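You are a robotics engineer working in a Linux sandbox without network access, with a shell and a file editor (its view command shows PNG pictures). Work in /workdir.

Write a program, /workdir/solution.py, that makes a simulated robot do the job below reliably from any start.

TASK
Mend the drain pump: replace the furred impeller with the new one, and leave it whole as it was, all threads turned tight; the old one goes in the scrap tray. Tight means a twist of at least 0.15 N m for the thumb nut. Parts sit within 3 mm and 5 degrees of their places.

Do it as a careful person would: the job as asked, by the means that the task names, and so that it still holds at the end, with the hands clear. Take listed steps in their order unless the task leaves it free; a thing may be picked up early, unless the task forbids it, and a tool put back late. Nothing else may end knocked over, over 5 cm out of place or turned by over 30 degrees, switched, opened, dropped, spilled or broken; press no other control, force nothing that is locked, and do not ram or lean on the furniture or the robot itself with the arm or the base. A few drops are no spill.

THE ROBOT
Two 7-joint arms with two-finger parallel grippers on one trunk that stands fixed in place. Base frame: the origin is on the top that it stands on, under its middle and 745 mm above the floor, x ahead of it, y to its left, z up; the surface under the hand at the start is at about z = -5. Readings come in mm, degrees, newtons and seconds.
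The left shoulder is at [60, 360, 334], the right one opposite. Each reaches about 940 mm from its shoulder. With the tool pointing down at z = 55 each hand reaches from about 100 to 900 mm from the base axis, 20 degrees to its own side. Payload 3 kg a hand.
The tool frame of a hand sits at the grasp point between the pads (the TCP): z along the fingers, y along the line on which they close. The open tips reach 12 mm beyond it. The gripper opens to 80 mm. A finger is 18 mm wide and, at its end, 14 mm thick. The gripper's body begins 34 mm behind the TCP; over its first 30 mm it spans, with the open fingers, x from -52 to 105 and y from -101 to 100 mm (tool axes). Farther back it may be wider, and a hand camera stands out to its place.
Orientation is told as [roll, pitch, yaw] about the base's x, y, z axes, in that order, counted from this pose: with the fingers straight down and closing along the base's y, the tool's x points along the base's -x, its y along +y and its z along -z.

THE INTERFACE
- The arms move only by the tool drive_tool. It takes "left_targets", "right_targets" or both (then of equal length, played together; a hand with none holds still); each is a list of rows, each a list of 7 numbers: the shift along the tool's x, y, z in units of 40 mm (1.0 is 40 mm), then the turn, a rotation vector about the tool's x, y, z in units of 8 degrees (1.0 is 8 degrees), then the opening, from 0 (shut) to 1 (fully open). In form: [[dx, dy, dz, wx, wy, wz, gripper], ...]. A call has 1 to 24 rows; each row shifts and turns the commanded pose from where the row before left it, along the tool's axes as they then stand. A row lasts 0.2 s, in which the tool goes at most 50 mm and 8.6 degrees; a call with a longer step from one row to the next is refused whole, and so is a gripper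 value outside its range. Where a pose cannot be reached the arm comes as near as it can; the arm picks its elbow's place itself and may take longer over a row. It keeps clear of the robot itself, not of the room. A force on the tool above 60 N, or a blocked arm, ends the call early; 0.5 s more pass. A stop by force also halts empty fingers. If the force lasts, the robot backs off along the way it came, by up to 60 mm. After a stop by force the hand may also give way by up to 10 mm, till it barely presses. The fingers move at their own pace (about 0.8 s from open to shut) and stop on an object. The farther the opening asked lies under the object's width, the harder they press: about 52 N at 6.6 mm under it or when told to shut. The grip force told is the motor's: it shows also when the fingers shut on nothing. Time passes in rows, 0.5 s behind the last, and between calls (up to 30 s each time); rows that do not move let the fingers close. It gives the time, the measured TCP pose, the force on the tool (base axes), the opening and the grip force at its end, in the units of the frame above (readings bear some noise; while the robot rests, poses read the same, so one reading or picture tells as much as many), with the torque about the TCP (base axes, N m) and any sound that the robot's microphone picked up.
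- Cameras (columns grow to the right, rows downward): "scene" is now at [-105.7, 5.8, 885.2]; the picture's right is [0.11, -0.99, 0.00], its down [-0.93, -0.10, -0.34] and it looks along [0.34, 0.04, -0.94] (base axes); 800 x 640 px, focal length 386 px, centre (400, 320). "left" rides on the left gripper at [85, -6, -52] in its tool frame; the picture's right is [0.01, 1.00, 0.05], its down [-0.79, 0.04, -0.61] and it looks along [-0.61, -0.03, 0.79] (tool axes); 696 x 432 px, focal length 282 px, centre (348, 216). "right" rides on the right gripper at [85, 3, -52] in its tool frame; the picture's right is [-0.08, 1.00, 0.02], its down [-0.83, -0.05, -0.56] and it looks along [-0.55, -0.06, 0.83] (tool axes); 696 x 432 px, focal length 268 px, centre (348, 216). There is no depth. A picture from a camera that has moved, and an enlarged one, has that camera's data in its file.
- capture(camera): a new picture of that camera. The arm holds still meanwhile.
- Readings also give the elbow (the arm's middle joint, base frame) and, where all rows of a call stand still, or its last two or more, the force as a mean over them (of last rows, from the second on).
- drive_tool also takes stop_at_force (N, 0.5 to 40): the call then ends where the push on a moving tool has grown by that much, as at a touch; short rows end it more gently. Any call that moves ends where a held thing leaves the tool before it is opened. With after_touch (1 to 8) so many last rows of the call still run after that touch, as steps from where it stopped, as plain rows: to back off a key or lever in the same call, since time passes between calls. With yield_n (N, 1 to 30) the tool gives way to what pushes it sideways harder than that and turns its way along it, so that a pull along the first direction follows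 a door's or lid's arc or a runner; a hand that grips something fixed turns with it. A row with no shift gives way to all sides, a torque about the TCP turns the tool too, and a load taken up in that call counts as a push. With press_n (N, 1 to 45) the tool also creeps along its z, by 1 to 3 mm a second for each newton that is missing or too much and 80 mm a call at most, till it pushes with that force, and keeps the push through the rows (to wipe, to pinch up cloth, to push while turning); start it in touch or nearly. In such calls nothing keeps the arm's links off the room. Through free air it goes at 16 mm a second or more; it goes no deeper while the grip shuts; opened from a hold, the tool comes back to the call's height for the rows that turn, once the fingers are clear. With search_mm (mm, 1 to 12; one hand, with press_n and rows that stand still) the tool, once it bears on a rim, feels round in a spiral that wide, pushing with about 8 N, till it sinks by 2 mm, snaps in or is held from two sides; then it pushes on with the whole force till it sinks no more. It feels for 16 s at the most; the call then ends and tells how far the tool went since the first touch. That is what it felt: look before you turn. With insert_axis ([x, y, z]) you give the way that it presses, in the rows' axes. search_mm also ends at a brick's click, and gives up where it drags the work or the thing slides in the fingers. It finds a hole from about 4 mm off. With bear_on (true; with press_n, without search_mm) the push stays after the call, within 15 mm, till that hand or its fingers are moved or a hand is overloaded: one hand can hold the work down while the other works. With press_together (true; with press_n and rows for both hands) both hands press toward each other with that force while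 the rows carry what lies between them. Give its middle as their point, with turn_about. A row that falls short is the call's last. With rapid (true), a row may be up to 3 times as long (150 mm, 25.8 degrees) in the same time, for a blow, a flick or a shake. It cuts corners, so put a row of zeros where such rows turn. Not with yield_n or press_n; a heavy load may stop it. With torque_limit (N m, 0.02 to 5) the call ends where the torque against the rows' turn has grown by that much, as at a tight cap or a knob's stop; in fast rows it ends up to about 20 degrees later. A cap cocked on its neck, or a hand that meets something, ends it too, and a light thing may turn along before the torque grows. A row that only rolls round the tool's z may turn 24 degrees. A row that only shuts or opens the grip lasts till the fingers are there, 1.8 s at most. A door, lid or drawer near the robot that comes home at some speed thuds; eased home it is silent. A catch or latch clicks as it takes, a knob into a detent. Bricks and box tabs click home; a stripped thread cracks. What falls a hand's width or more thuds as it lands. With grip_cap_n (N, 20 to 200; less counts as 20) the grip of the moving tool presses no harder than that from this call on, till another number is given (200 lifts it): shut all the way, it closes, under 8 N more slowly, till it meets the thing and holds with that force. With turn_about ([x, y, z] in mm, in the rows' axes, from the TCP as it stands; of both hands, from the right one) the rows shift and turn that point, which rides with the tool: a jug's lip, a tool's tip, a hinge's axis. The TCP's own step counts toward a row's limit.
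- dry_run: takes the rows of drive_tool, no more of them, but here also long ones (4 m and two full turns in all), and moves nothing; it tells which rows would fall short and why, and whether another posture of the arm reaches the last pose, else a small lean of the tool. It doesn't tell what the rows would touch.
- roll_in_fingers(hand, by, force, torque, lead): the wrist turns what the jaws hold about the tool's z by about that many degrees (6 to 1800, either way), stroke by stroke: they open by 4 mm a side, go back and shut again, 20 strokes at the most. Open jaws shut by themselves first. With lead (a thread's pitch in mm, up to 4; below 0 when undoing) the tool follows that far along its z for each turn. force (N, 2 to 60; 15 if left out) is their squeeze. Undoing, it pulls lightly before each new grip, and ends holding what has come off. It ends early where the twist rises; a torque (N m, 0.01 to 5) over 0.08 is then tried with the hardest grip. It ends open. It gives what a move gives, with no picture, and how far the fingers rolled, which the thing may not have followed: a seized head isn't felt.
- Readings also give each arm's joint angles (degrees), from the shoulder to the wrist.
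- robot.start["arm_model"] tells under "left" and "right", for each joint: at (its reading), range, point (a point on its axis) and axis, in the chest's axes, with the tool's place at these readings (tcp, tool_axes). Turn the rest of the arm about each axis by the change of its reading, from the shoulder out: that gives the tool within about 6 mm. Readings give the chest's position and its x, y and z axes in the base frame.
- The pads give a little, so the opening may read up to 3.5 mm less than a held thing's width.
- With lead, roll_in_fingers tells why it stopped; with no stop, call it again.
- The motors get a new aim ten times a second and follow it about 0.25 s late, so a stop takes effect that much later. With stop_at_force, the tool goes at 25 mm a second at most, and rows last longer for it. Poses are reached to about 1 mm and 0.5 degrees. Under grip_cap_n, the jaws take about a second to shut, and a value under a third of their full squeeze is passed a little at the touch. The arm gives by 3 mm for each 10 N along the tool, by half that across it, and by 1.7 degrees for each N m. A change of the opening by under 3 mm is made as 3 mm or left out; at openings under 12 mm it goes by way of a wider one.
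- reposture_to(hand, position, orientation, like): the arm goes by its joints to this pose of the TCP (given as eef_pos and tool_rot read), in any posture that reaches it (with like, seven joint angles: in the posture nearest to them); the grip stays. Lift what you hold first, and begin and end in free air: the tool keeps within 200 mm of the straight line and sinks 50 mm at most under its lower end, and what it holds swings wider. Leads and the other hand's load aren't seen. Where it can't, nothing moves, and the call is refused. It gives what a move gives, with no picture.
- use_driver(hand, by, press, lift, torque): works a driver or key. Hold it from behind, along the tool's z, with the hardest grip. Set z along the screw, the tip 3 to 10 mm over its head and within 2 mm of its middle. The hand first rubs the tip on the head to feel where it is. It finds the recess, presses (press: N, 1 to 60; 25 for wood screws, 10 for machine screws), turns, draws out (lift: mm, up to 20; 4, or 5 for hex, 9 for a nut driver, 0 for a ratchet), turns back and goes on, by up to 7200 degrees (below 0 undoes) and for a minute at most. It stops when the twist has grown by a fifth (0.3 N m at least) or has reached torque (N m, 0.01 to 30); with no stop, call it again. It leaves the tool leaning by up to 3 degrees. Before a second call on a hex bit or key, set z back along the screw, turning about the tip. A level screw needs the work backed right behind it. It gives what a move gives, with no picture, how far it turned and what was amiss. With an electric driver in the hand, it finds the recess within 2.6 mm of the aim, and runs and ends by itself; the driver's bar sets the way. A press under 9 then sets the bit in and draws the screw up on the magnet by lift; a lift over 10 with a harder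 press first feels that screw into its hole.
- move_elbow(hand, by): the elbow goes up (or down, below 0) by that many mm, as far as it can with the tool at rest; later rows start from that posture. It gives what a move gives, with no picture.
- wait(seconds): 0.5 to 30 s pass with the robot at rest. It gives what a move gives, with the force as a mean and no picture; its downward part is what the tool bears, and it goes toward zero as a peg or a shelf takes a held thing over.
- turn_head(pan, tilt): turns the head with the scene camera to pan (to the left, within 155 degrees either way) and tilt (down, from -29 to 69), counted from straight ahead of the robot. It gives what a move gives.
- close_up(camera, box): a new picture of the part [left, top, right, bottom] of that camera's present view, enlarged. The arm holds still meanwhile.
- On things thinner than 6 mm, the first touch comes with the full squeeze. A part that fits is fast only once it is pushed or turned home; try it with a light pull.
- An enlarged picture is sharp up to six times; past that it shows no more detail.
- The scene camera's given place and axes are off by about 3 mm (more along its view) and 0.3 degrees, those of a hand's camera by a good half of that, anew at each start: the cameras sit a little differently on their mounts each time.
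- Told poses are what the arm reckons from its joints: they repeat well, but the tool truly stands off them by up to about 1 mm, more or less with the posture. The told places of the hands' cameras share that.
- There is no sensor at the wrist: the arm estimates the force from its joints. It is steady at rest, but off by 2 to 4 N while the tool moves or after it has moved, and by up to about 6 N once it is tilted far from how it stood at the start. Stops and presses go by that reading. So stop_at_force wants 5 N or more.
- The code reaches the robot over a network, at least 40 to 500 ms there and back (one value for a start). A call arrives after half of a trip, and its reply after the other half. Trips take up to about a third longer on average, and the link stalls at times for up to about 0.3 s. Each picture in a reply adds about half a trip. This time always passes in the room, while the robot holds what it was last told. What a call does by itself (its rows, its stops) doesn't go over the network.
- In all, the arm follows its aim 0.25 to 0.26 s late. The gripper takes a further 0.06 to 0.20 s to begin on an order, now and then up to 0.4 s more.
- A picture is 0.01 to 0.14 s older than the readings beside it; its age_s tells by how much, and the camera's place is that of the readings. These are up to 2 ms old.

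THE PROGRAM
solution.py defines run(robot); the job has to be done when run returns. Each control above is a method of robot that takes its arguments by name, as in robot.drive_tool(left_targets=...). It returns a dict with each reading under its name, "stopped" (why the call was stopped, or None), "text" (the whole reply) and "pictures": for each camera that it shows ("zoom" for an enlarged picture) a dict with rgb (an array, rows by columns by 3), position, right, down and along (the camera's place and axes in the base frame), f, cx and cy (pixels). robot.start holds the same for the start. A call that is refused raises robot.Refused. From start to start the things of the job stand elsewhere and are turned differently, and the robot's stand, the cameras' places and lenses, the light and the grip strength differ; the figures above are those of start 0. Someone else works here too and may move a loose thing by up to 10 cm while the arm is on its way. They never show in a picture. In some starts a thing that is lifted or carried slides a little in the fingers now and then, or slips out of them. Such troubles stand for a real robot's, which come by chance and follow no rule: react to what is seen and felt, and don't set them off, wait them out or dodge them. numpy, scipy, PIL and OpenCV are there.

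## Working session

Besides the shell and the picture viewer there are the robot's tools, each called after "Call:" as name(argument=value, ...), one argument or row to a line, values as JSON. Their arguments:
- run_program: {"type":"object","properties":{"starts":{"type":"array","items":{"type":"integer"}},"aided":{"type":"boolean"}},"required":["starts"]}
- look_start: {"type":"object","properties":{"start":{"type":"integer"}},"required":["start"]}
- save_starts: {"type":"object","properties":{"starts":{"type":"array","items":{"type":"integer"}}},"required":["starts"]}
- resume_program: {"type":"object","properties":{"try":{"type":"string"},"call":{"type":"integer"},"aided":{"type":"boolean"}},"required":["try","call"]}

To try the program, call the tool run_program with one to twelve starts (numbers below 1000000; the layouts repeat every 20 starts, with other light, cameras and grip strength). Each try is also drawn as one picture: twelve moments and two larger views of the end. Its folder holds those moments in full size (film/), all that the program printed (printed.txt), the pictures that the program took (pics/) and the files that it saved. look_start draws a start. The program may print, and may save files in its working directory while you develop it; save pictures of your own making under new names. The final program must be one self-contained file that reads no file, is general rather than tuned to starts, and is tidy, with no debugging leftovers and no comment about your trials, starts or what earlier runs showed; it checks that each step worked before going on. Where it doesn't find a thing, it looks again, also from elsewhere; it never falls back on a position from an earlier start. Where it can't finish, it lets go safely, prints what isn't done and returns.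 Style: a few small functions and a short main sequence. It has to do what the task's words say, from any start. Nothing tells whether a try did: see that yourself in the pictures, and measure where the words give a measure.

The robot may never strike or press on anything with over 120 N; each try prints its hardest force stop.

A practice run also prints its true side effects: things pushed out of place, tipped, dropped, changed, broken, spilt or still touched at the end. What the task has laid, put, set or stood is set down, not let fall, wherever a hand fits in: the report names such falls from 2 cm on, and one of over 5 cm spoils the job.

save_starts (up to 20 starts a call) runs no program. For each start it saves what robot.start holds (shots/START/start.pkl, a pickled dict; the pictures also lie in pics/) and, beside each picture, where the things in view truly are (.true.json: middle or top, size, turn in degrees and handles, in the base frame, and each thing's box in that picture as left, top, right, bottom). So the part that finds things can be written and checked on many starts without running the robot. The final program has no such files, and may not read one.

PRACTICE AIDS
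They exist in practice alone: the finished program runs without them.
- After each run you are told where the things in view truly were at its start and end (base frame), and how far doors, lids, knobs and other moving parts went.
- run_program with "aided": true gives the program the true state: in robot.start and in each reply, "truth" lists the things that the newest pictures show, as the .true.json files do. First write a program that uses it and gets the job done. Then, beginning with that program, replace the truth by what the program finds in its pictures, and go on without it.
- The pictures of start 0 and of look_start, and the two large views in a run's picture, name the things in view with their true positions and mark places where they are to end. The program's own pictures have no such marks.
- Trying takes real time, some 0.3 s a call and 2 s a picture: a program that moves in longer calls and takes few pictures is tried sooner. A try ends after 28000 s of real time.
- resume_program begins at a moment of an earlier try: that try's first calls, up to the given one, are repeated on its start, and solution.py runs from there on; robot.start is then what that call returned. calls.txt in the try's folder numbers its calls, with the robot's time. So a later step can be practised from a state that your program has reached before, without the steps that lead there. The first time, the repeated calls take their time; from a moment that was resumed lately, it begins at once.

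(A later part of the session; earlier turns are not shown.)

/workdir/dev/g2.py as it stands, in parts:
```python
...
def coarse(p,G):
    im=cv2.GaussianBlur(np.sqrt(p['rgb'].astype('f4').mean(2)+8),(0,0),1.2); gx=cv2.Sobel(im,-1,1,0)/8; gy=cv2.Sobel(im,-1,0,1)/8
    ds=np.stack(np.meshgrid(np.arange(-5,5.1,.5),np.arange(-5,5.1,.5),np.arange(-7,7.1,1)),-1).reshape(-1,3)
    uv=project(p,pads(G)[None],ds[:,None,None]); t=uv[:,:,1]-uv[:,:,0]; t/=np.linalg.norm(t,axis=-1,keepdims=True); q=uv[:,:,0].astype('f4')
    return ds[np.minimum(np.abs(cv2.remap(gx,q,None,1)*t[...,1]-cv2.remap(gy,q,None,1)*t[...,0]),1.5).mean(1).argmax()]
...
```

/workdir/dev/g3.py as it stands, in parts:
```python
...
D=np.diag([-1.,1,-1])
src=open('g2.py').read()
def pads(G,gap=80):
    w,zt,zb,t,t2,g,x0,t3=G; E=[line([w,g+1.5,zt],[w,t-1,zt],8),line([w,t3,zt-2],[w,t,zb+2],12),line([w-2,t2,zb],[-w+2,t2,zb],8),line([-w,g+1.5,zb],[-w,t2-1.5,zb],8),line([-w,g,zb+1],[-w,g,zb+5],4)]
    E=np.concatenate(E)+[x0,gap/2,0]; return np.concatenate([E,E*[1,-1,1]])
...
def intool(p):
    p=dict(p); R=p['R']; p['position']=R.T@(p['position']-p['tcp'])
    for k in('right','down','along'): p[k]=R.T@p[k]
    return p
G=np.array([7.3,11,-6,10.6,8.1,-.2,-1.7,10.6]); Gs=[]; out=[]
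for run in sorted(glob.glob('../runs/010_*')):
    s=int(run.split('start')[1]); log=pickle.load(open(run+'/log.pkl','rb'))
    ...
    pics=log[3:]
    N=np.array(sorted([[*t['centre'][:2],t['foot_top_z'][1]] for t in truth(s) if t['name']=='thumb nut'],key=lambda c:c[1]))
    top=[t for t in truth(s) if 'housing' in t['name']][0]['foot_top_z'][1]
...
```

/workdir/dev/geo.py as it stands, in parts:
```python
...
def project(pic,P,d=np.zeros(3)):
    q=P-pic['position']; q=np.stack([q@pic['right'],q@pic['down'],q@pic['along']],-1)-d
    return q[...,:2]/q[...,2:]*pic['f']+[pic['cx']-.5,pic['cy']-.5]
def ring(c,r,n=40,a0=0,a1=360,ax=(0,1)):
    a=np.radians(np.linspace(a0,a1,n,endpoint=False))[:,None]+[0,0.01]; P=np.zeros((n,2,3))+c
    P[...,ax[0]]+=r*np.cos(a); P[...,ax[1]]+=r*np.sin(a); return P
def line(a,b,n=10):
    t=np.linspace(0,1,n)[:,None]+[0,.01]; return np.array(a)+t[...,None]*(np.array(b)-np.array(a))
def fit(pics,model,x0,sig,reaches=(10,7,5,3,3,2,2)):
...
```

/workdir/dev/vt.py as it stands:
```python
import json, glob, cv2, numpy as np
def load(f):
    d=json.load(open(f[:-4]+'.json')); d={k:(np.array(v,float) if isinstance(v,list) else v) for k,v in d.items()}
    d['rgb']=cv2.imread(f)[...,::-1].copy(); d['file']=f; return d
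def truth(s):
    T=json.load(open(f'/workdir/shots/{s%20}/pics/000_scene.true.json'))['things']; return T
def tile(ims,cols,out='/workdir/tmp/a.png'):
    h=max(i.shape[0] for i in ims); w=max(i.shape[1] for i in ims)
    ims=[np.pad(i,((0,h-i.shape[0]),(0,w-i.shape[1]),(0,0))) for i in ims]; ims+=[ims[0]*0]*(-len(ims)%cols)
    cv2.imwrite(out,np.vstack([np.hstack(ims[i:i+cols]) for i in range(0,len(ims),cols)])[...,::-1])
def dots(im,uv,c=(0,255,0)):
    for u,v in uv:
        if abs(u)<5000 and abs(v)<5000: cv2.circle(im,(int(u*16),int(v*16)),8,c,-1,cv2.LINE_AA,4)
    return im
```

View /workdir/tmp/a.png

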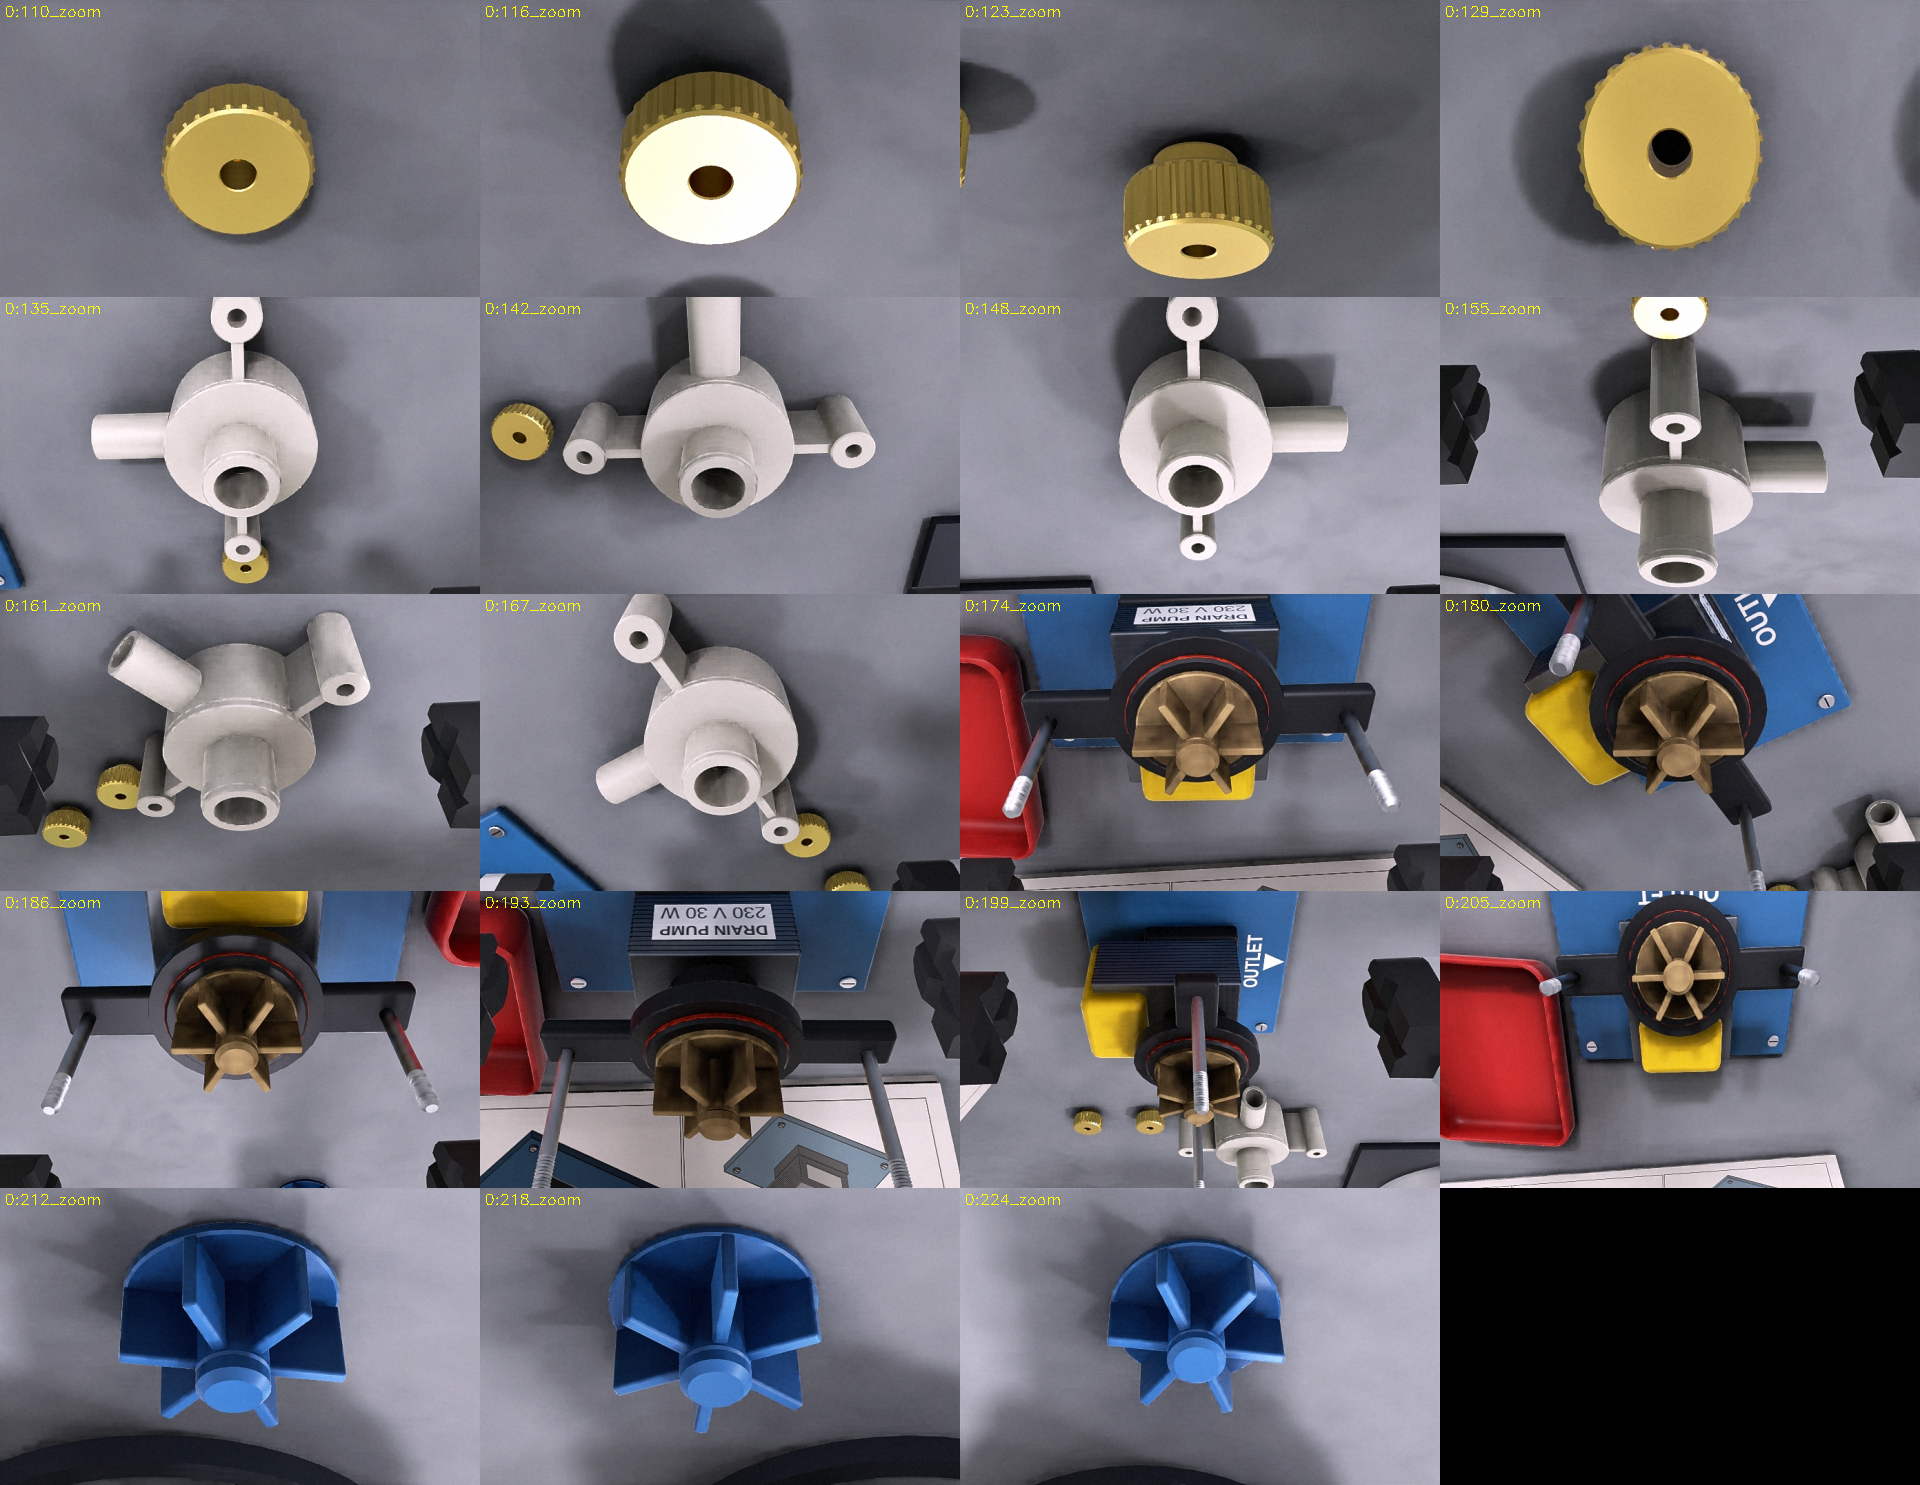

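```bash
cd /workdir/dev && cat > core.py <<'E'
import cv2
import numpy as np
from scipy.optimize import least_squares
from scipy.spatial.transform import Rotation

def frame(x=0, y=0, z=0, roll=0, pitch=0, yaw=0):
    pose = np.eye(4)
    pose[:3, :3] = Rotation.from_euler('xyz', [roll, pitch, yaw], degrees=True).as_matrix()
    pose[:3, 3] = x, y, z
    return pose

def coordinates(pose):
    return np.r_[pose[:3, 3], Rotation.from_matrix(pose[:3, :3]).as_euler('xyz', degrees=True)]

def carried(pose, points):
    return points @ pose[:3, :3].T + pose[:3, 3]

class Solid:
    def __init__(self, pose, half, is_round=False):
        self.pose, self.inverse = pose, np.linalg.inv(pose)
        self.half, self.is_round = np.array(half, float), is_round

    def edges(self, eye, fixed=False):
        along = lambda size: (np.linspace(-1, 1, 12 if fixed else int(size) + 3)[1:-1, None] + [0, 1e-3])
        stack = lambda *columns: np.stack(np.broadcast_arrays(*columns), -1)
        if self.is_round:
            x, y, _ = carried(self.inverse, eye) / self.half
            flanks = np.arctan2(y, x) + np.arccos(1 / max(np.hypot(x, y), 1)) * np.array([1, -1])
            rim = np.pi * along(10 + 2 * self.half[0])
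            lines = [stack(np.cos(rim), np.sin(rim), end) for end in (-1, 1)]
            lines += [stack(np.cos(a), np.sin(a), along(self.half[2])) for a in flanks]
        else:
            lines = [np.roll(stack(along(self.half[i]), a, b), i, -1) for i in range(3) for a in (-1, 1) for b in (-1, 1)]
        return carried(self.pose, np.concatenate(lines) * self.half)

    def hides(self, points, eye):
        start = carried(self.inverse, points) / (self.half - 0.03)
        ray = carried(self.inverse, eye) / (self.half - 0.03) - start + 1e-9
        first, last = np.sort([(-1 - start) / ray, (1 - start) / ray], axis=0)
        enter, leave = first.max(1).clip(0), last.min(1)
        start, ray = start[:, :2], ray[:, :2]
        nearest = np.clip(-(start * ray).sum(1) / (ray ** 2).sum(1), enter, leave)
        return (enter < leave) & (self.is_round * np.linalg.norm(start + nearest[:, None] * ray, axis=1) < 1)

def cylinder(radius, low, high, place=np.eye(4)):
    return Solid(place @ frame(z=(low + high) / 2), (radius, radius, (high - low) / 2), True)

def box(xs, ys, zs, place=np.eye(4)):
    return Solid(place @ frame(*np.mean([xs, ys, zs], 1)), np.ptp([xs, ys, zs], 1) / 2)
E
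cat > shape.py <<'E'
from core import *
from geo import project, fit, line, tile, dots
import pickle,sys
D=np.diag([-1.,1,-1])
log=pickle.load(open('../runs/013_start0/log.pkl','rb'))
src=open('g3.py').read(); exec(src[src.index('src=open'):src.index('G=np.array')])
G=np.array([7.3,11,-6,10.6,8.1,-.2,-1.7,10.6])
for p in log: p['R']=Rotation.from_euler('xyz',p['rpy'],degrees=True).as_matrix()@D
fp=[intool(p) for p in log[:3]]; A=np.array([fp[0][k] for k in('right','down','along')])
ds=[fit([p],lambda x,i:project(p,pads(G,p['gap']),x),coarse(p,G),5,(3,2,2))[0] for p in fp]
print(np.round([A.T@d for d in ds],2))
def nut(a): return [cylinder(a[0],0,a[1]+1),cylinder(a[2],a[1],12.5),cylinder(a[3],5,12.5)]
def imp(a): return [cylinder(a[0],0,a[1]),cylinder(a[2],1,a[3]),cylinder(a[4],5,a[5])]+[box((-a[6],a[6]),(-a[7],a[7]),(a[1],a[8]),frame(yaw=y)) for y in(0,60,120)]
def hou(a): return [cylinder(a[0],0,a[1]),cylinder(a[2],a[1],a[3]),cylinder(a[4],30,a[3]),box((-a[5],a[5]),(-42,42),(a[6],a[7]))]+[cylinder(r,a[8],a[9],frame(y=y)) for y in(-48,48) for r in (a[10],a[11])]+[cylinder(r,20,a[12],frame(z=a[13],pitch=-90)) for r in (a[14],a[15])]
k=.969; ims=[]; ex=np.zeros(2)
for tag,mk,x0,a0 in (('hou',hou,[254,201,-5,88],[26.8,29.4,12,50,8.5,2,3,29.4,0,29.4,7.5,2.9,54.5,16,8,6]),('nut',nut,[379,200,-5,0],[6.5,4,11,2.6]),('old',imp,[289.5,15.5,59,-2],[19,1.5,5.4,18.8,4.5,20,1,19,16.5]),('new',imp,[101,-19,-5,-11],[19,1.5,5.4,18.8,4.5,20,1,19,16.5])):
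    pics=[p for p in log if p['tag']==tag]; x=np.r_[x0,k,ex,a0]
    for it in range(3):
        T=frame(*x[:3],yaw=x[3]); eyes=[carried(np.linalg.inv(T),p['position'])/k for p in pics]; S=mk(x[7:])
        E=lambda S,e: np.concatenate([s.edges(e,True) for s in S])
        vis=[~np.any([s.hides(E(S,e)[:,0],e) for s in S],0) for e in eyes]
        def model(x,i): return project(pics[i],carried(frame(*x[:3],yaw=x[3]),E(mk(x[7:]),eyes[i])[vis[i]]*x[4]),ds[2]+A@[x[5],x[6],0])
        free=tag=='hou'
        x,e=fit(pics,model,x,np.r_[9,9,9,9,.1 if free else 1e-5,[3 if free else 1e-3]*2,[.001 if it==0 else .5]*len(a0)],(10,6,4) if it==0 else (4,3,2))
    k=x[4]; ex=x[5:7]; print(tag,np.round(x[:7],3),np.round(x[7:],2).tolist(),round(e,2))
    ims+=[dots(pics[i]['rgb'].copy(),model(x,i)[:,0]) for i in ((1,4) if tag=='hou' else (0,2))]
tile(ims,3)
E
time python3 shape.py
```

```text
[[-1.8   0.94  1.  ]
 [-1.07  1.07  0.93]
 [-0.74  1.02  0.75]]
hou [ 2.54359e+02  2.01647e+02 -3.54100e+00  8.81160e+01  9.64000e-01
 -2.27000e-01 -3.90000e-02] [27.42, 28.89, 12.51, 49.35, 8.54, 1.92, 1.82, 27.21, 0.07, 29.09, 7.73, 2.79, 54.51, 14.88, 8.68, 6.05] 0.24
nut [ 3.79407e+02  2.00588e+02 -4.62600e+00 -1.58330e+01  9.64000e-01
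 -2.27000e-01 -3.90000e-02] [6.54, 4.53, 11.1, 2.68] 0.31
old [ 2.89268e+02  1.57140e+01  6.02130e+01 -2.26000e+00  9.64000e-01
 -2.27000e-01  2.30000e-02] [19.17, -0.04, 6.26, 18.74, 4.77, 19.75, 1.16, 19.06, 15.1] 0.41
new [ 1.01136e+02 -1.83780e+01 -4.79400e+00 -1.07070e+01  9.64000e-01
 -2.27000e-01  2.30000e-02] [19.04, 0.85, 6.25, 19.23, 4.85, 20.79, 1.16, 19.15, 15.63] 0.49
real	0m29.272s
user	0m45.470s
sys	0m0.148s
```

View /workdir/tmp/a.png

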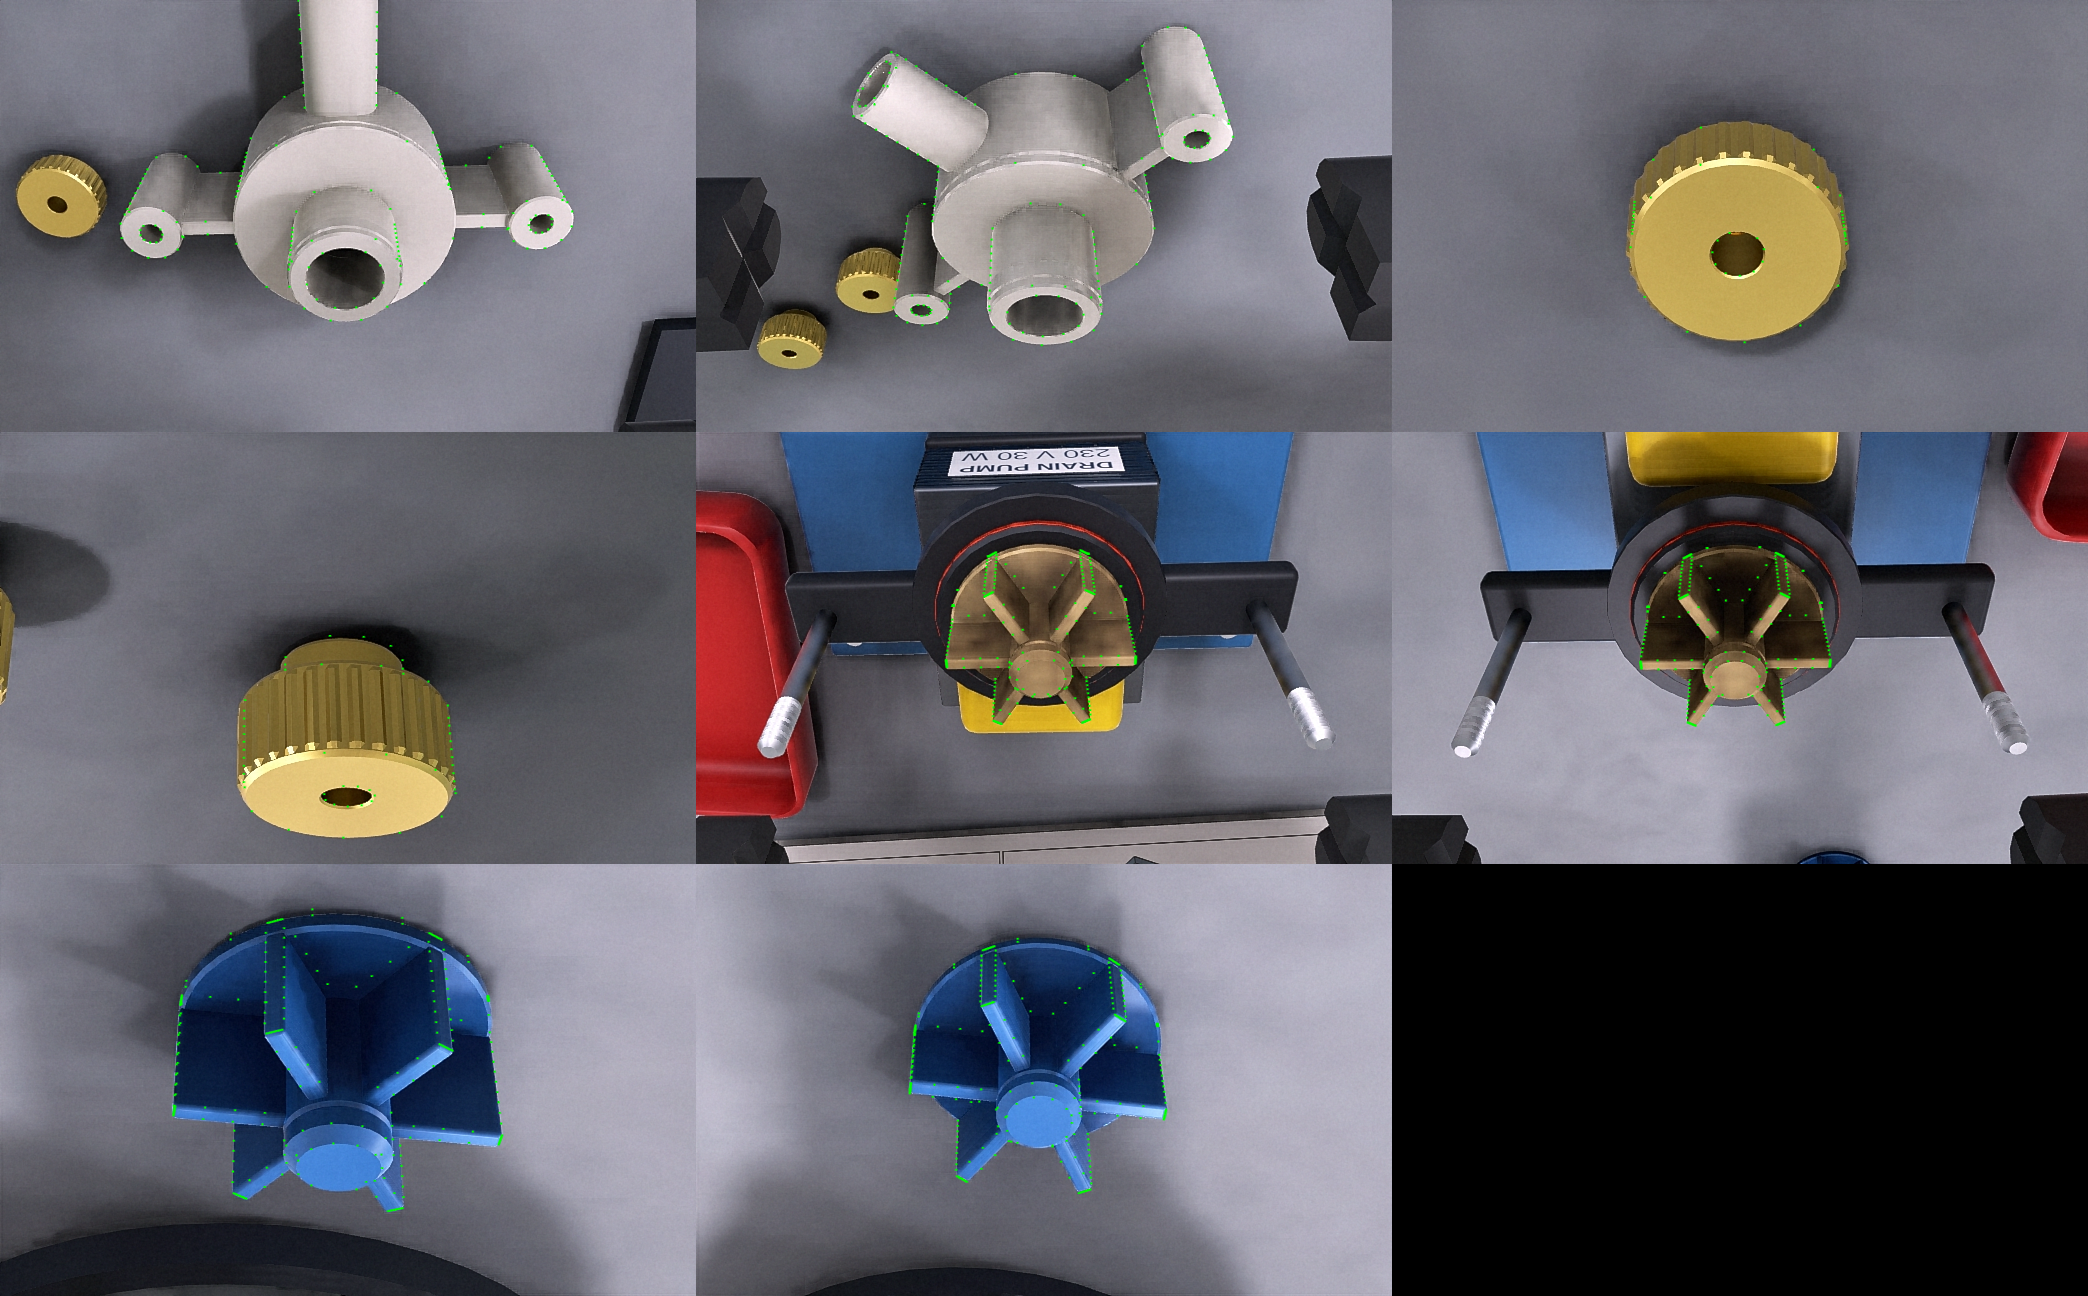

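```bash
cd /workdir/dev && python3 - <<'E'
s=open('core.py').read()
s=s.replace("def edges(self, eye, fixed=False):","def edges(self, eye, H):").replace("12 if fixed else int(size) + 3","int(size) + 3").replace("along(10 + 2 * self.half[0])","along(10 + 3 * H[0])").replace("along(self.half[","along(H[")
open('core.py','w').write(s)
s=open('shape.py').read()
s=s.replace("[s.edges(e,True) for s in S]","[s.edges(e,s0.half) for s,s0 in zip(S,mk(a0))]")
s=s.replace("cylinder(a[2],a[1],12.5),cylinder(a[3],5,12.5)]","cylinder(a[2],a[1],a[4]),cylinder(a[3],5,12.5),cylinder(a[5],a[4]-1,12.5)]").replace("[6.5,4,11,2.6]","[6.5,4.7,11.6,2.55,11.3,10.6]")
s=s.replace("[19,1.5,5.4,18.8,4.5,20,1,19,16.5]","[19.1,1.5,6.2,19.3,4.8,20.7,1.15,19.1,15.8]").replace("[26.8,29.4,12,50,8.5,2,3,29.4,0,29.4,7.5,2.9,54.5,16,8,6]","[27.4,29.4,12.4,49.9,8.5,1.9,2.3,27.7,.5,29.5,7.7,2.8,54.5,15.4,8.7,6]")
s=s.replace("print(tag,np.round(x[:7],3)","print(tag,np.round(x[:7],3).tolist()")
open('shape.py','w').write(s)
E
OMP_NUM_THREADS=1 python3 shape.py; cat > g4.py <<'E'
from geo import *
import pickle
src=open('g3.py').read(); exec(src[src.index('D=np'):src.index('G=np.array')])
G=np.array([7.3,11,-6,10.6,8.1,-.2,-1.7,10.6])
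C=np.array([[5.6,-.2,11],[5.6,10.6,11],[5.6,10.6,-6],[5.6,8.1,-6],[-9,8.1,-6],[-9,-.2,-6],[-9,-.2,0]]); L=[(0,1),(1,2),(3,4),(4,5),(5,6)]
def wire(C,gap):
    E=np.concatenate([line(C[a]+.15*(C[b]-C[a]),C[b]-.15*(C[b]-C[a]),8) for a,b in L])+[0,gap/2,0]; return np.concatenate([E,E*[1,-1,1]])
pics=[]; own=[]; d0=[]; ref=[]
for n,run in enumerate(sorted(glob.glob('../runs/010_*'))):
    s=int(run.split('start')[1]); log=pickle.load(open(run+'/log.pkl','rb'))
    for p in log: p['R']=Rot.from_euler('xyz',p['rpy'],degrees=True).as_matrix()@D
    fp=[intool(log[0]),intool(log[2])]; A=np.array([fp[0][k] for k in('right','down','along')]); p=fp[1]
    d=fit([p],lambda x,i:project(p,pads(G,p['gap']),x),coarse(p,G),5,(3,2,2))[0]
    N=np.array(sorted([[*t['centre'][:2],t['foot_top_z'][1]] for t in truth(s) if t['name']=='thumb nut'],key=lambda c:c[1]))
    top=[t for t in truth(s) if 'housing' in t['name']][0]['foot_top_z'][1]
    def model(x,i):
        c=np.r_[(x[0:2]+x[3:5])/2,x[6]]; k=np.linalg.norm(x[:2]-x[3:5])/96
        P=np.concatenate([ring(x[0:3],10.67*k),ring(x[3:6],10.67*k),ring(x[0:3],2.57*k,20),ring(x[3:6],2.57*k,20),ring(c,8.53*k),ring(c,12.2*k)])
        return project(log[3+i],P,d+A@[x[7],x[8],0])
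    x,e=fit(log[3:],model,[*N.ravel(),top,0,0],30)
    ref.append(A.T@d+[x[7],x[8],np.mean(x[[2,5,6]]-[*N[:,2],top])]); pics+=fp; own+=[n,n]; d0.append(A.T@d)
    for p in fp: p['A']=A
ref=np.array(ref); print('gap20-ref',(d0-ref).mean(0).round(2),(d0-ref).std(0).round(2))
ds=np.array(d0)-(d0-ref).mean(0)
x,e=fit(pics,lambda x,i:project(pics[i],wire(x.reshape(-1,3),pics[i]['gap']),pics[i]['A']@ds[own[i]]),C.ravel(),1,(3,3,2,2)); C=x.reshape(-1,3); print(C.round(1).tolist(),e)
r=np.array([fit([p],lambda x,i:project(p,wire(C,p['gap']),p['A']@x),ds[o],5,(3,2,2))[0]-ref[o] for p,o in zip(pics,own)])
for q in (r[::2],r[1::2]): print(q.mean(0).round(2),q.std(0).round(2))
E
OMP_NUM_THREADS=1 python3 g4.py
```

```text
[[-1.8   0.94  1.  ]
 [-1.07  1.07  0.93]
 [-0.74  1.02  0.75]]
hou [254.363, 201.656, -3.588, 88.101, 0.964, -0.2, -0.027] [27.38, 28.91, 12.44, 49.35, 8.56, 1.94, 1.75, 27.21, 0.09, 29.02, 7.73, 2.8, 54.5, 14.9, 8.67, 6.01] 0.25
nut [379.257, 200.474, -4.398, -0.815, 0.964, -0.199, -0.028] [6.5, 4.88, 11.36, 2.67, 11.43, 10.62] 0.45
old [289.235, 15.741, 60.232, -2.252, 0.964, -0.199, 0.054] [19.26, 1.76, 6.26, 18.66, 4.83, 20.24, 1.16, 19.06, 14.79] 0.43
new [101.11, -18.442, -4.661, -10.796, 0.964, -0.199, 0.054] [19.19, 2.07, 6.28, 19.04, 4.86, 20.58, 1.19, 19.08, 15.45] 0.47
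gap20-ref [-0.06 -0.04 -0.67] [0.35 0.08 0.39]
[[5.0, -0.1, 12.1], [8.5, 9.4, 9.7], [8.9, 9.3, -6.0], [5.6, 7.9, -6.0], [-8.0, 7.9, -6.0], [-8.9, 0.2, -5.3], [-9.9, 0.6, -0.1]] 0.23439729545366644
[0.   0.05 0.01] [0.42 0.1  0.45]
[ 0.02 -0.04 -0.04] [0.39 0.08 0.44]
```

```bash
cd /workdir/dev && cat > p1_vision.py <<'E'
"""Mends the drain pump: thumb nuts and housing off, impellers exchanged, housing and nuts back on.

Poses are 4 x 4 matrices in the base frame, in mm and degrees. A part's origin is the middle of its foot.
A hand's pose has its z pointing back from the fingers, so that a hand reaching down stands upright.
"""
import itertools

import cv2
import numpy as np
from numpy.linalg import inv, norm
from scipy.spatial.transform import Rotation


class Trouble(Exception):
    """A step did not go as it should."""


# ---------------------------------------------------------------- geometry

def frame(x=0, y=0, z=0, roll=0, pitch=0, yaw=0):
    pose = np.eye(4)
    pose[:3, :3] = Rotation.from_euler('xyz', [roll, pitch, yaw], degrees=True).as_matrix()
    pose[:3, 3] = x, y, z
    return pose


def place_of(pose):
    return pose[:3, 3]


def yaw_of(pose):
    return np.degrees(np.arctan2(-pose[0, 1], pose[1, 1]))


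def tilt_of(pose):
    return np.degrees(np.arccos(np.clip(pose[2, 2], -1, 1)))


def upright(pose):
    return frame(*place_of(pose), yaw=yaw_of(pose))


def above(pose, height):
    return frame(z=height) @ pose


def carried(pose, points):
    return points @ pose[:3, :3].T + pose[:3, 3]


def wrapped(angle, period=360):
    return (angle + period / 2) % period - period / 2


def grid(*axes):
    return np.stack(np.meshgrid(*axes, indexing='ij'), -1).astype(float)


class Solid:
    """A box or a cylinder about its z, given by the pose of its middle and its half sizes."""

    def __init__(self, pose, half, is_round):
        self.pose, self.inverse = pose, inv(pose)
        self.half, self.is_round = np.maximum(half, 0.05), is_round

    def moved(self, pose):
        return Solid(pose @ self.pose, self.half, self.is_round)

    def scaled(self, size):
        return Solid(frame(*place_of(self.pose) * (size - 1)) @ self.pose, self.half * size, self.is_round)

    def edges(self, eye):
        """Pairs of close points along the edges and along the flanks that the eye sees."""
        def span(count):
            return np.linspace(-1, 1, int(count) + 2)[1:-1, None] + [0, 1e-3]

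        def line(*columns):
            return np.stack(np.broadcast_arrays(*columns), -1)

        if self.is_round:
            x, y, _ = carried(self.inverse, eye) / self.half
            flanks = np.arctan2(y, x) + np.arccos(1 / max(np.hypot(x, y), 1)) * np.array([1, -1])
            rim = np.pi * span(10 + 3 * self.half[0])
            lines = [line(np.cos(rim), np.sin(rim), end) for end in (-1, 1)]
            lines += [line(np.cos(flank), np.sin(flank), span(self.half[2])) for flank in flanks]
        else:
            lines = [np.roll(line(span(self.half[axis]), a, b), axis, -1)
                     for axis in range(3) for a in (-1, 1) for b in (-1, 1)]
        return carried(self.pose, np.concatenate(lines) * self.half)

    def hides(self, points, eye):
        start = carried(self.inverse, points) / (self.half - 0.03)
        ray = carried(self.inverse, eye) / (self.half - 0.03) - start + 1e-9
        first, last = np.sort([(-1 - start) / ray, (1 - start) / ray], axis=0)
        enter, leave = first.max(1).clip(0), last.min(1)
        start, ray = start[:, :2], ray[:, :2]
        nearest = np.clip(-(start * ray).sum(1) / (ray ** 2).sum(1), enter, leave)
        return (enter < leave) & (self.is_round * norm(start + nearest[:, None] * ray, axis=1) < 1)

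    def distance(self, points):
        return norm((np.abs(carried(self.inverse, points)) - self.half).clip(0), axis=-1)


def cylinder(radius, low, high, **where):
    return Solid(frame(**where) @ frame(z=(low + high) / 2), (radius, radius, (high - low) / 2), True)


def box(xs, ys, zs, **where):
    return Solid(frame(**where) @ frame(*np.mean([xs, ys, zs], 1)), np.ptp([xs, ys, zs], 1) / 2, False)


# ---------------------------------------------------------------- shapes, at the pump's nominal size

STUDS = (-48, 48)
FLANGE_HEIGHT, EAR_HEIGHT, IMPELLER_GAP = 63.4, 29.5, 2.6
NUT = [cylinder(6.5, 0, 6), cylinder(11.4, 4.9, 11.4), cylinder(10.62, 10, 12.5), cylinder(2.62, 0, 12.5)]
IMPELLER = [cylinder(19.2, 0, 2), cylinder(6.27, 1, 19), cylinder(4.85, 5, 20.6),
            *(box((-19.1, 19.1), (-1.17, 1.17), (2, 15.3), yaw=yaw) for yaw in (30, 90, 150))]
HOUSING = [cylinder(27.4, 0.5, EAR_HEIGHT), cylinder(12.4, EAR_HEIGHT, 49.9), cylinder(8.55, 30, 49.9),
           box((-1.9, 1.9), (-42, 42), (2.3, 27.7)),
           *(cylinder(radius, 0.5, EAR_HEIGHT, y=y) for radius in (7.7, 2.8) for y in STUDS),
           *(cylinder(radius, 20, 54.5, z=15.4, pitch=-90) for radius in (8.7, 6))]
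CLOSED_PUMP = HOUSING + [solid.moved(frame(0, y, EAR_HEIGHT)) for solid in NUT for y in STUDS]
PAD_CORNERS = np.array([(-5.6, -0.2, -11.7), (-5.6, 10.6, -11.7), (-5.6, 10.6, 5.3), (-5.6, 8.1, 5.3),
                        (9, 8.1, 5.3), (9, -0.2, 5.3), (9, -0.2, -0.7)])


def fingers(gap):
    return [box(xs, side * (gap / 2 + np.array(ys)), zs) for side in (-1, 1)
            for xs, ys, zs in (((-9, 9), (0, 14), (-12.6, 8)), ((-10, 10), (6, 22), (8, 20)),
                               ((-11, 11), (12, 30), (20, 36)))]


def pad_outlines(gap):
    pads = [(PAD_CORNERS + [0, gap / 2, 0]) * [1, side, 1] for side in (-1, 1)]
    return [box(*zip(a, b)) for corners in pads for a, b in zip(corners, corners[1:])]


# ---------------------------------------------------------------- fitting shapes to pictures

def sample(image, pixels):
    return cv2.remap(image, pixels.astype('f4'), None, cv2.INTER_CUBIC)


class Picture:
    """A camera's picture, with the direction and strength of its edges."""

    def __init__(self, shot, correction=0, screens=()):
        self.eye, self.screens = np.array(shot['position']) + correction, screens
        self.axes = np.array([shot['right'], shot['down'], shot['along']])
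        self.focal, self.centre = shot['f'], np.array([shot['cx'], shot['cy']]) - 0.5
        self.rgb = np.asarray(shot['rgb'], 'f4')
        down, right = np.gradient(cv2.GaussianBlur(np.sqrt(self.rgb + 8), (0, 0), 1), axis=(0, 1))
        self.edges = np.dstack([(right ** 2 - down ** 2).sum(2), (2 * right * down).sum(2)])
        self.directions = self.edges / ((right ** 2 + down ** 2).sum(2, keepdims=True) + 0.02)

    def project(self, points):
        seen = (points - self.eye) @ self.axes.T
        return seen[..., :2] / seen[..., 2:].clip(1) * self.focal + self.centre

    def pixels_per_mm(self, point):
        return self.focal / max((point - self.eye) @ self.axes[2], 30)

    def outline(self, solids, pose):
        """The edge points in view, their normals in space, and their normals in the picture as doubled angles."""
        eye = carried(inv(pose), self.eye)
        edges = np.concatenate([solid.edges(eye) for solid in solids])
        edges = carried(pose, edges[~np.any([solid.hides(edges[:, 0], eye) for solid in solids], 0)])
        for screen in self.screens:
            shown = ~screen.hides(edges[:, 0], self.eye)
            edges = edges[shown] if shown.sum() > 30 else edges
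        normals = np.cross(edges[:, 1] - edges[:, 0], edges[:, 0] - self.eye)
        u, v = (self.project(edges[:, 1]) - self.project(edges[:, 0])).T
        doubled = 2 * np.arctan2(u, -v)
        return edges[:, 0], normals / norm(normals, axis=1)[:, None], np.c_[np.cos(doubled), np.sin(doubled)]

    def search(self, solids, guesses, reach, depth):
        """The guesses, each shifted to where it meets the edges best, the likeliest first."""
        step = max(1, reach / 12)
        across = np.arange(-reach, reach + 0.1, step)
        shifts = grid(across, across, np.linspace(-depth, depth, 1 + 2 * int(depth / 2 / step))).reshape(-1, 3)
        directions = cv2.GaussianBlur(self.directions, (0, 0), 0.5 * step * self.pixels_per_mm(place_of(guesses[0])))
        found = []
        for guess in guesses:
            points, _, doubled = self.outline(solids, guess)
            few = slice(None, None, len(points) // 150 + 1)
            scores = (sample(directions, self.project(points[few] + shifts[:, None])) * doubled[few]).sum(2).mean(1)
            found.append((scores.max(), frame(*shifts[scores.argmax()]) @ guess))
        return [pose for _, pose in sorted(found, key=lambda entry: -entry[0])]

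    def snap(self, solids, pose, reach, may_turn):
        """The pose, drawn onto the strongest edges within reach."""
        points, normals, doubled = self.outline(solids, pose)
        steps, middle = np.linspace(-reach, reach, 41), points.mean(0)
        probes = self.project(points[:, None] + steps[:, None] * normals[:, None])
        strength = np.sqrt((sample(self.edges, probes) * doubled[:, None]).sum(2).clip(0))
        strength *= np.exp(-(steps / reach) ** 2 / 2)
        offsets = steps[strength.argmax(1)]
        trust = np.minimum(strength.max(1) / 0.4, 1) * (np.abs(offsets) < reach)
        effects, change = np.c_[normals, np.cross(points - middle, normals)], np.zeros(6)
        damping = np.diag([0.02] * 3 + [10 if may_turn else 1e12] * 3)
        for _ in range(5):
            weighted = effects.T * trust / (1 + ((effects @ change - offsets) * 4 / reach) ** 2)
            change = np.linalg.solve(weighted @ effects + damping, weighted @ offsets)
        return frame(*middle + change[:3], *np.degrees(change[3:])) @ frame(*-middle) @ pose

    def match(self, solids, guesses, reach, depth=0, may_turn=True):
        """The pose near the guesses that fits best, and the share of its outline that the picture shows."""
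        found = []
        for pose in self.search(solids, guesses, reach, depth)[:4]:
            finest = 2 / self.pixels_per_mm(place_of(pose))
            for snap_reach in np.geomspace(max(1.2, reach / 10, finest), max(0.35, finest), 10):
                pose = self.snap(solids, pose, snap_reach, may_turn)
            points, _, doubled = self.outline(solids, pose)
            found.append((pose, (sample(self.directions, self.project(points[None])) * doubled).sum(2).mean()))
        return max(found, key=lambda entry: entry[1])
E
cat > t1.py <<'E'
from p1_vision import *
from vt import *
import pickle,time
ims=[]
for run in sorted(glob.glob('../runs/010_*')):
    s=int(run.split('start')[1]); log=pickle.load(open(run+'/log.pkl','rb')); t=time.time()
    for p in log: p['T']=frame(*p['tcp'],*p['rpy'])
    p=log[2]; T,sc0=Picture(p).match(pad_outlines(p['gap']),[p['T']],6,6,False); off=-place_of(inv(p['T'])@T)
    N=np.array(sorted([[*t['centre'][:2],t['foot_top_z'][1]] for t in truth(s) if t['name']=='thumb nut'],key=lambda c:c[1]))
    foot=[t for t in truth(s) if 'housing' in t['name']][0]['foot_top_z'][0]; c=np.r_[N.mean(0)[:2],foot]
    out=[]
    for pair in (log[3:5],log[6:8]):
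        eyes=[];rays=[];sc=[]
        for p in pair:
            P=Picture(p,p['T'][:3,:3]@off,[f.moved(p['T']) for f in fingers(80)])
            T,e=P.match(CLOSED_PUMP,[frame(*c+[7,-6,5],yaw=y) for y in range(-12,13,4)],18,12); eyes.append(P.eye); rays.append(place_of(T)-P.eye); sc+=[e,tilt_of(T),yaw_of(T)]
        k=norm(eyes[0]-eyes[1])/norm(rays[0]-rays[1]); X=np.mean(eyes,0)+k*np.mean(rays,0)
        out.append('k %.4f err %s %s'%(k,np.round(X-c,1),np.round(sc,2)))
    print(s,off.round(1),round(sc0,2),*out,'H %.1f'%((foot-truth(s)[0]['foot_top_z'][0])/k),'%.1fs'%(time.time()-t))
log=pickle.load(open('../runs/013_start0/log.pkl','rb'))
for p in log: p['T']=frame(*p['tcp'],*p['rpy'])
p=log[2]; T,sc0=Picture(p).match(pad_outlines(p['gap']),[p['T']],6,6,False); off=-place_of(inv(p['T'])@T); print(off)
for tag,S,c,yaws in (('nut',NUT,[379,200,-5],[0]),('hou',HOUSING,[254,201,-5],range(0,360,6)),('old',IMPELLER,[289.5,15.5,59],range(0,60,6)),('new',IMPELLER,[101,-19,-5],range(0,60,6))):
    S=[s.scaled(.964) for s in S]
    for p in log:
        if p['tag']!=tag: continue
        P=Picture(p,p['T'][:3,:3]@off,[f.moved(p['T']) for f in fingers(80)]); t=time.time()
        T,e=P.match(S,[frame(*np.add(c,[5,-7,1]),yaw=y) for y in yaws],12,2)
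        print(tag,(place_of(T)-c).round(2),'tilt %.1f yaw %.1f score %.2f %.1fs'%(tilt_of(T),yaw_of(T),e,time.time()-t))
E
export OMP_NUM_THREADS=1; python3 t1.py
```

```text
10 [-3.1 -1.7  1.9] 0.95 k 0.9910 err [-0.  -0.3  0.5] [0.79 0.29 5.51 0.78 0.33 5.45] k 0.9856 err [0.9 0.4 1.4] [0.81 0.53 5.58 0.81 0.7  5.38] H 62.9 4.8s
15 [-0.3  1.5 -4.3] 0.95 k 1.0275 err [0.2 0.3 0.8] [ 0.76  0.24 -5.6   0.73  0.47 -5.67] k 1.0251 err [0.7 0.2 0.9] [ 0.83  0.64 -5.54  0.73  0.47 -5.67] H 63.4 4.8s
16 [-4.9 -0.5  1.5] 0.96 k 0.9907 err [-0.1  0.4  0.1] [ 0.81  0.18 -3.17  0.77  0.36 -3.22] k 0.9865 err [0.8 0.8 0.4] [ 0.82  0.46 -3.11  0.83  0.51 -3.22] H 63.9 4.8s
18 [-1.   1.3  0.9] 0.95 k 0.9745 err [-0.8 -0.6 -1. ] [0.79 0.68 3.98 0.76 1.04 3.91] k 0.9743 err [ 0.2 -0.5 -0.6] [0.81 0.53 4.06 0.75 0.44 3.96] H 63.6 4.8s
19 [-0.8 -0.5 -3.3] 0.94 k 0.9846 err [ 0.8  0.6 -0.2] [ 0.76  0.19 -6.56  0.71  0.51 -6.65] k 0.9796 err [0.1 0.3 0.2] [ 0.82  0.52 -6.49  0.75  0.29 -6.66] H 63.3 4.8s
2 [-0.1  0.7 -1.1] 0.97 k 0.9916 err [-1.3 -0.3  0.6] [0.8  0.33 3.41 0.74 0.59 3.36] k 0.9920 err [ 0.3 -0.1  0.4] [0.82 0.59 3.47 0.76 0.48 3.37] H 62.5 4.8s
4 [-2.8 -0.3 -0.2] 0.96 k 0.9682 err [ 0.  -0.7  0.4] [0.79 0.27 6.4  0.79 0.48 6.38] k 0.9686 err [ 1.3 -0.7  0.3] [0.81 0.33 6.55 0.82 0.3  6.37] H 64.0 4.8s
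9 [-0.2  0.6  1.3] 0.95 k 1.0242 err [ 0.1 -0.5  0.7] [ 0.79  0.19 -0.98  0.62  0.5  -1.01] k 1.0196 err [ 0.4 -0.5  1. ] [ 0.82  0.37 -0.91  0.69  0.34 -1.01] H 62.8 4.8s
[ 0.59214286  1.02002074 -1.31869217]
nut [ 0.03  0.57 -0.01] tilt 0.3 yaw -0.0 score 0.78 0.0s
nut [0.7  0.34 0.22] tilt 0.3 yaw -0.3 score 0.80 0.0s
nut [ 0.18  0.55 -0.13] tilt 0.2 yaw 0.3 score 0.71 0.0s
nut [0.8  0.19 0.44] tilt 2.2 yaw -0.2 score 0.66 0.0s
hou [-0.05  0.69  0.47] tilt 0.0 yaw 88.1 score 0.81 1.7s
hou [0.22 0.15 0.56] tilt 0.1 yaw -91.9 score 0.80 1.7s
hou [0.86 0.56 0.35] tilt 0.2 yaw 88.1 score 0.81 1.7s
hou [0.56 0.79 0.26] tilt 0.0 yaw 88.0 score 0.89 1.7s
hou [0.07 0.38 0.31] tilt 0.2 yaw 88.1 score 0.83 1.7s
hou [0.13 0.9  0.33] tilt 0.2 yaw 88.1 score 0.90 1.6s
old [ 0.19  0.09 -0.06] tilt 0.5 yaw -2.2 score 0.86 0.4s
old [-0.37  0.22  0.25] tilt 0.4 yaw 57.8 score 0.84 0.4s
old [-0.26  0.28  0.06] tilt 0.3 yaw 57.8 score 0.81 0.4s
old [ 2.74  0.14 -1.47] tilt 0.2 yaw 57.8 score 0.75 0.4s
old [ 0.1   0.53 -0.27] tilt 0.2 yaw 58.0 score 0.70 0.4s
old [-0.62  0.19  1.58] tilt 0.2 yaw 57.7 score 0.88 0.4s
new [0.47 0.74 0.03] tilt 0.3 yaw 49.4 score 0.87 0.4s
new [ 0.51  0.37 -0.07] tilt 0.4 yaw 49.0 score 0.85 0.4s
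new [0.72 0.56 0.02] tilt 0.4 yaw 49.3 score 0.87 0.4s
```

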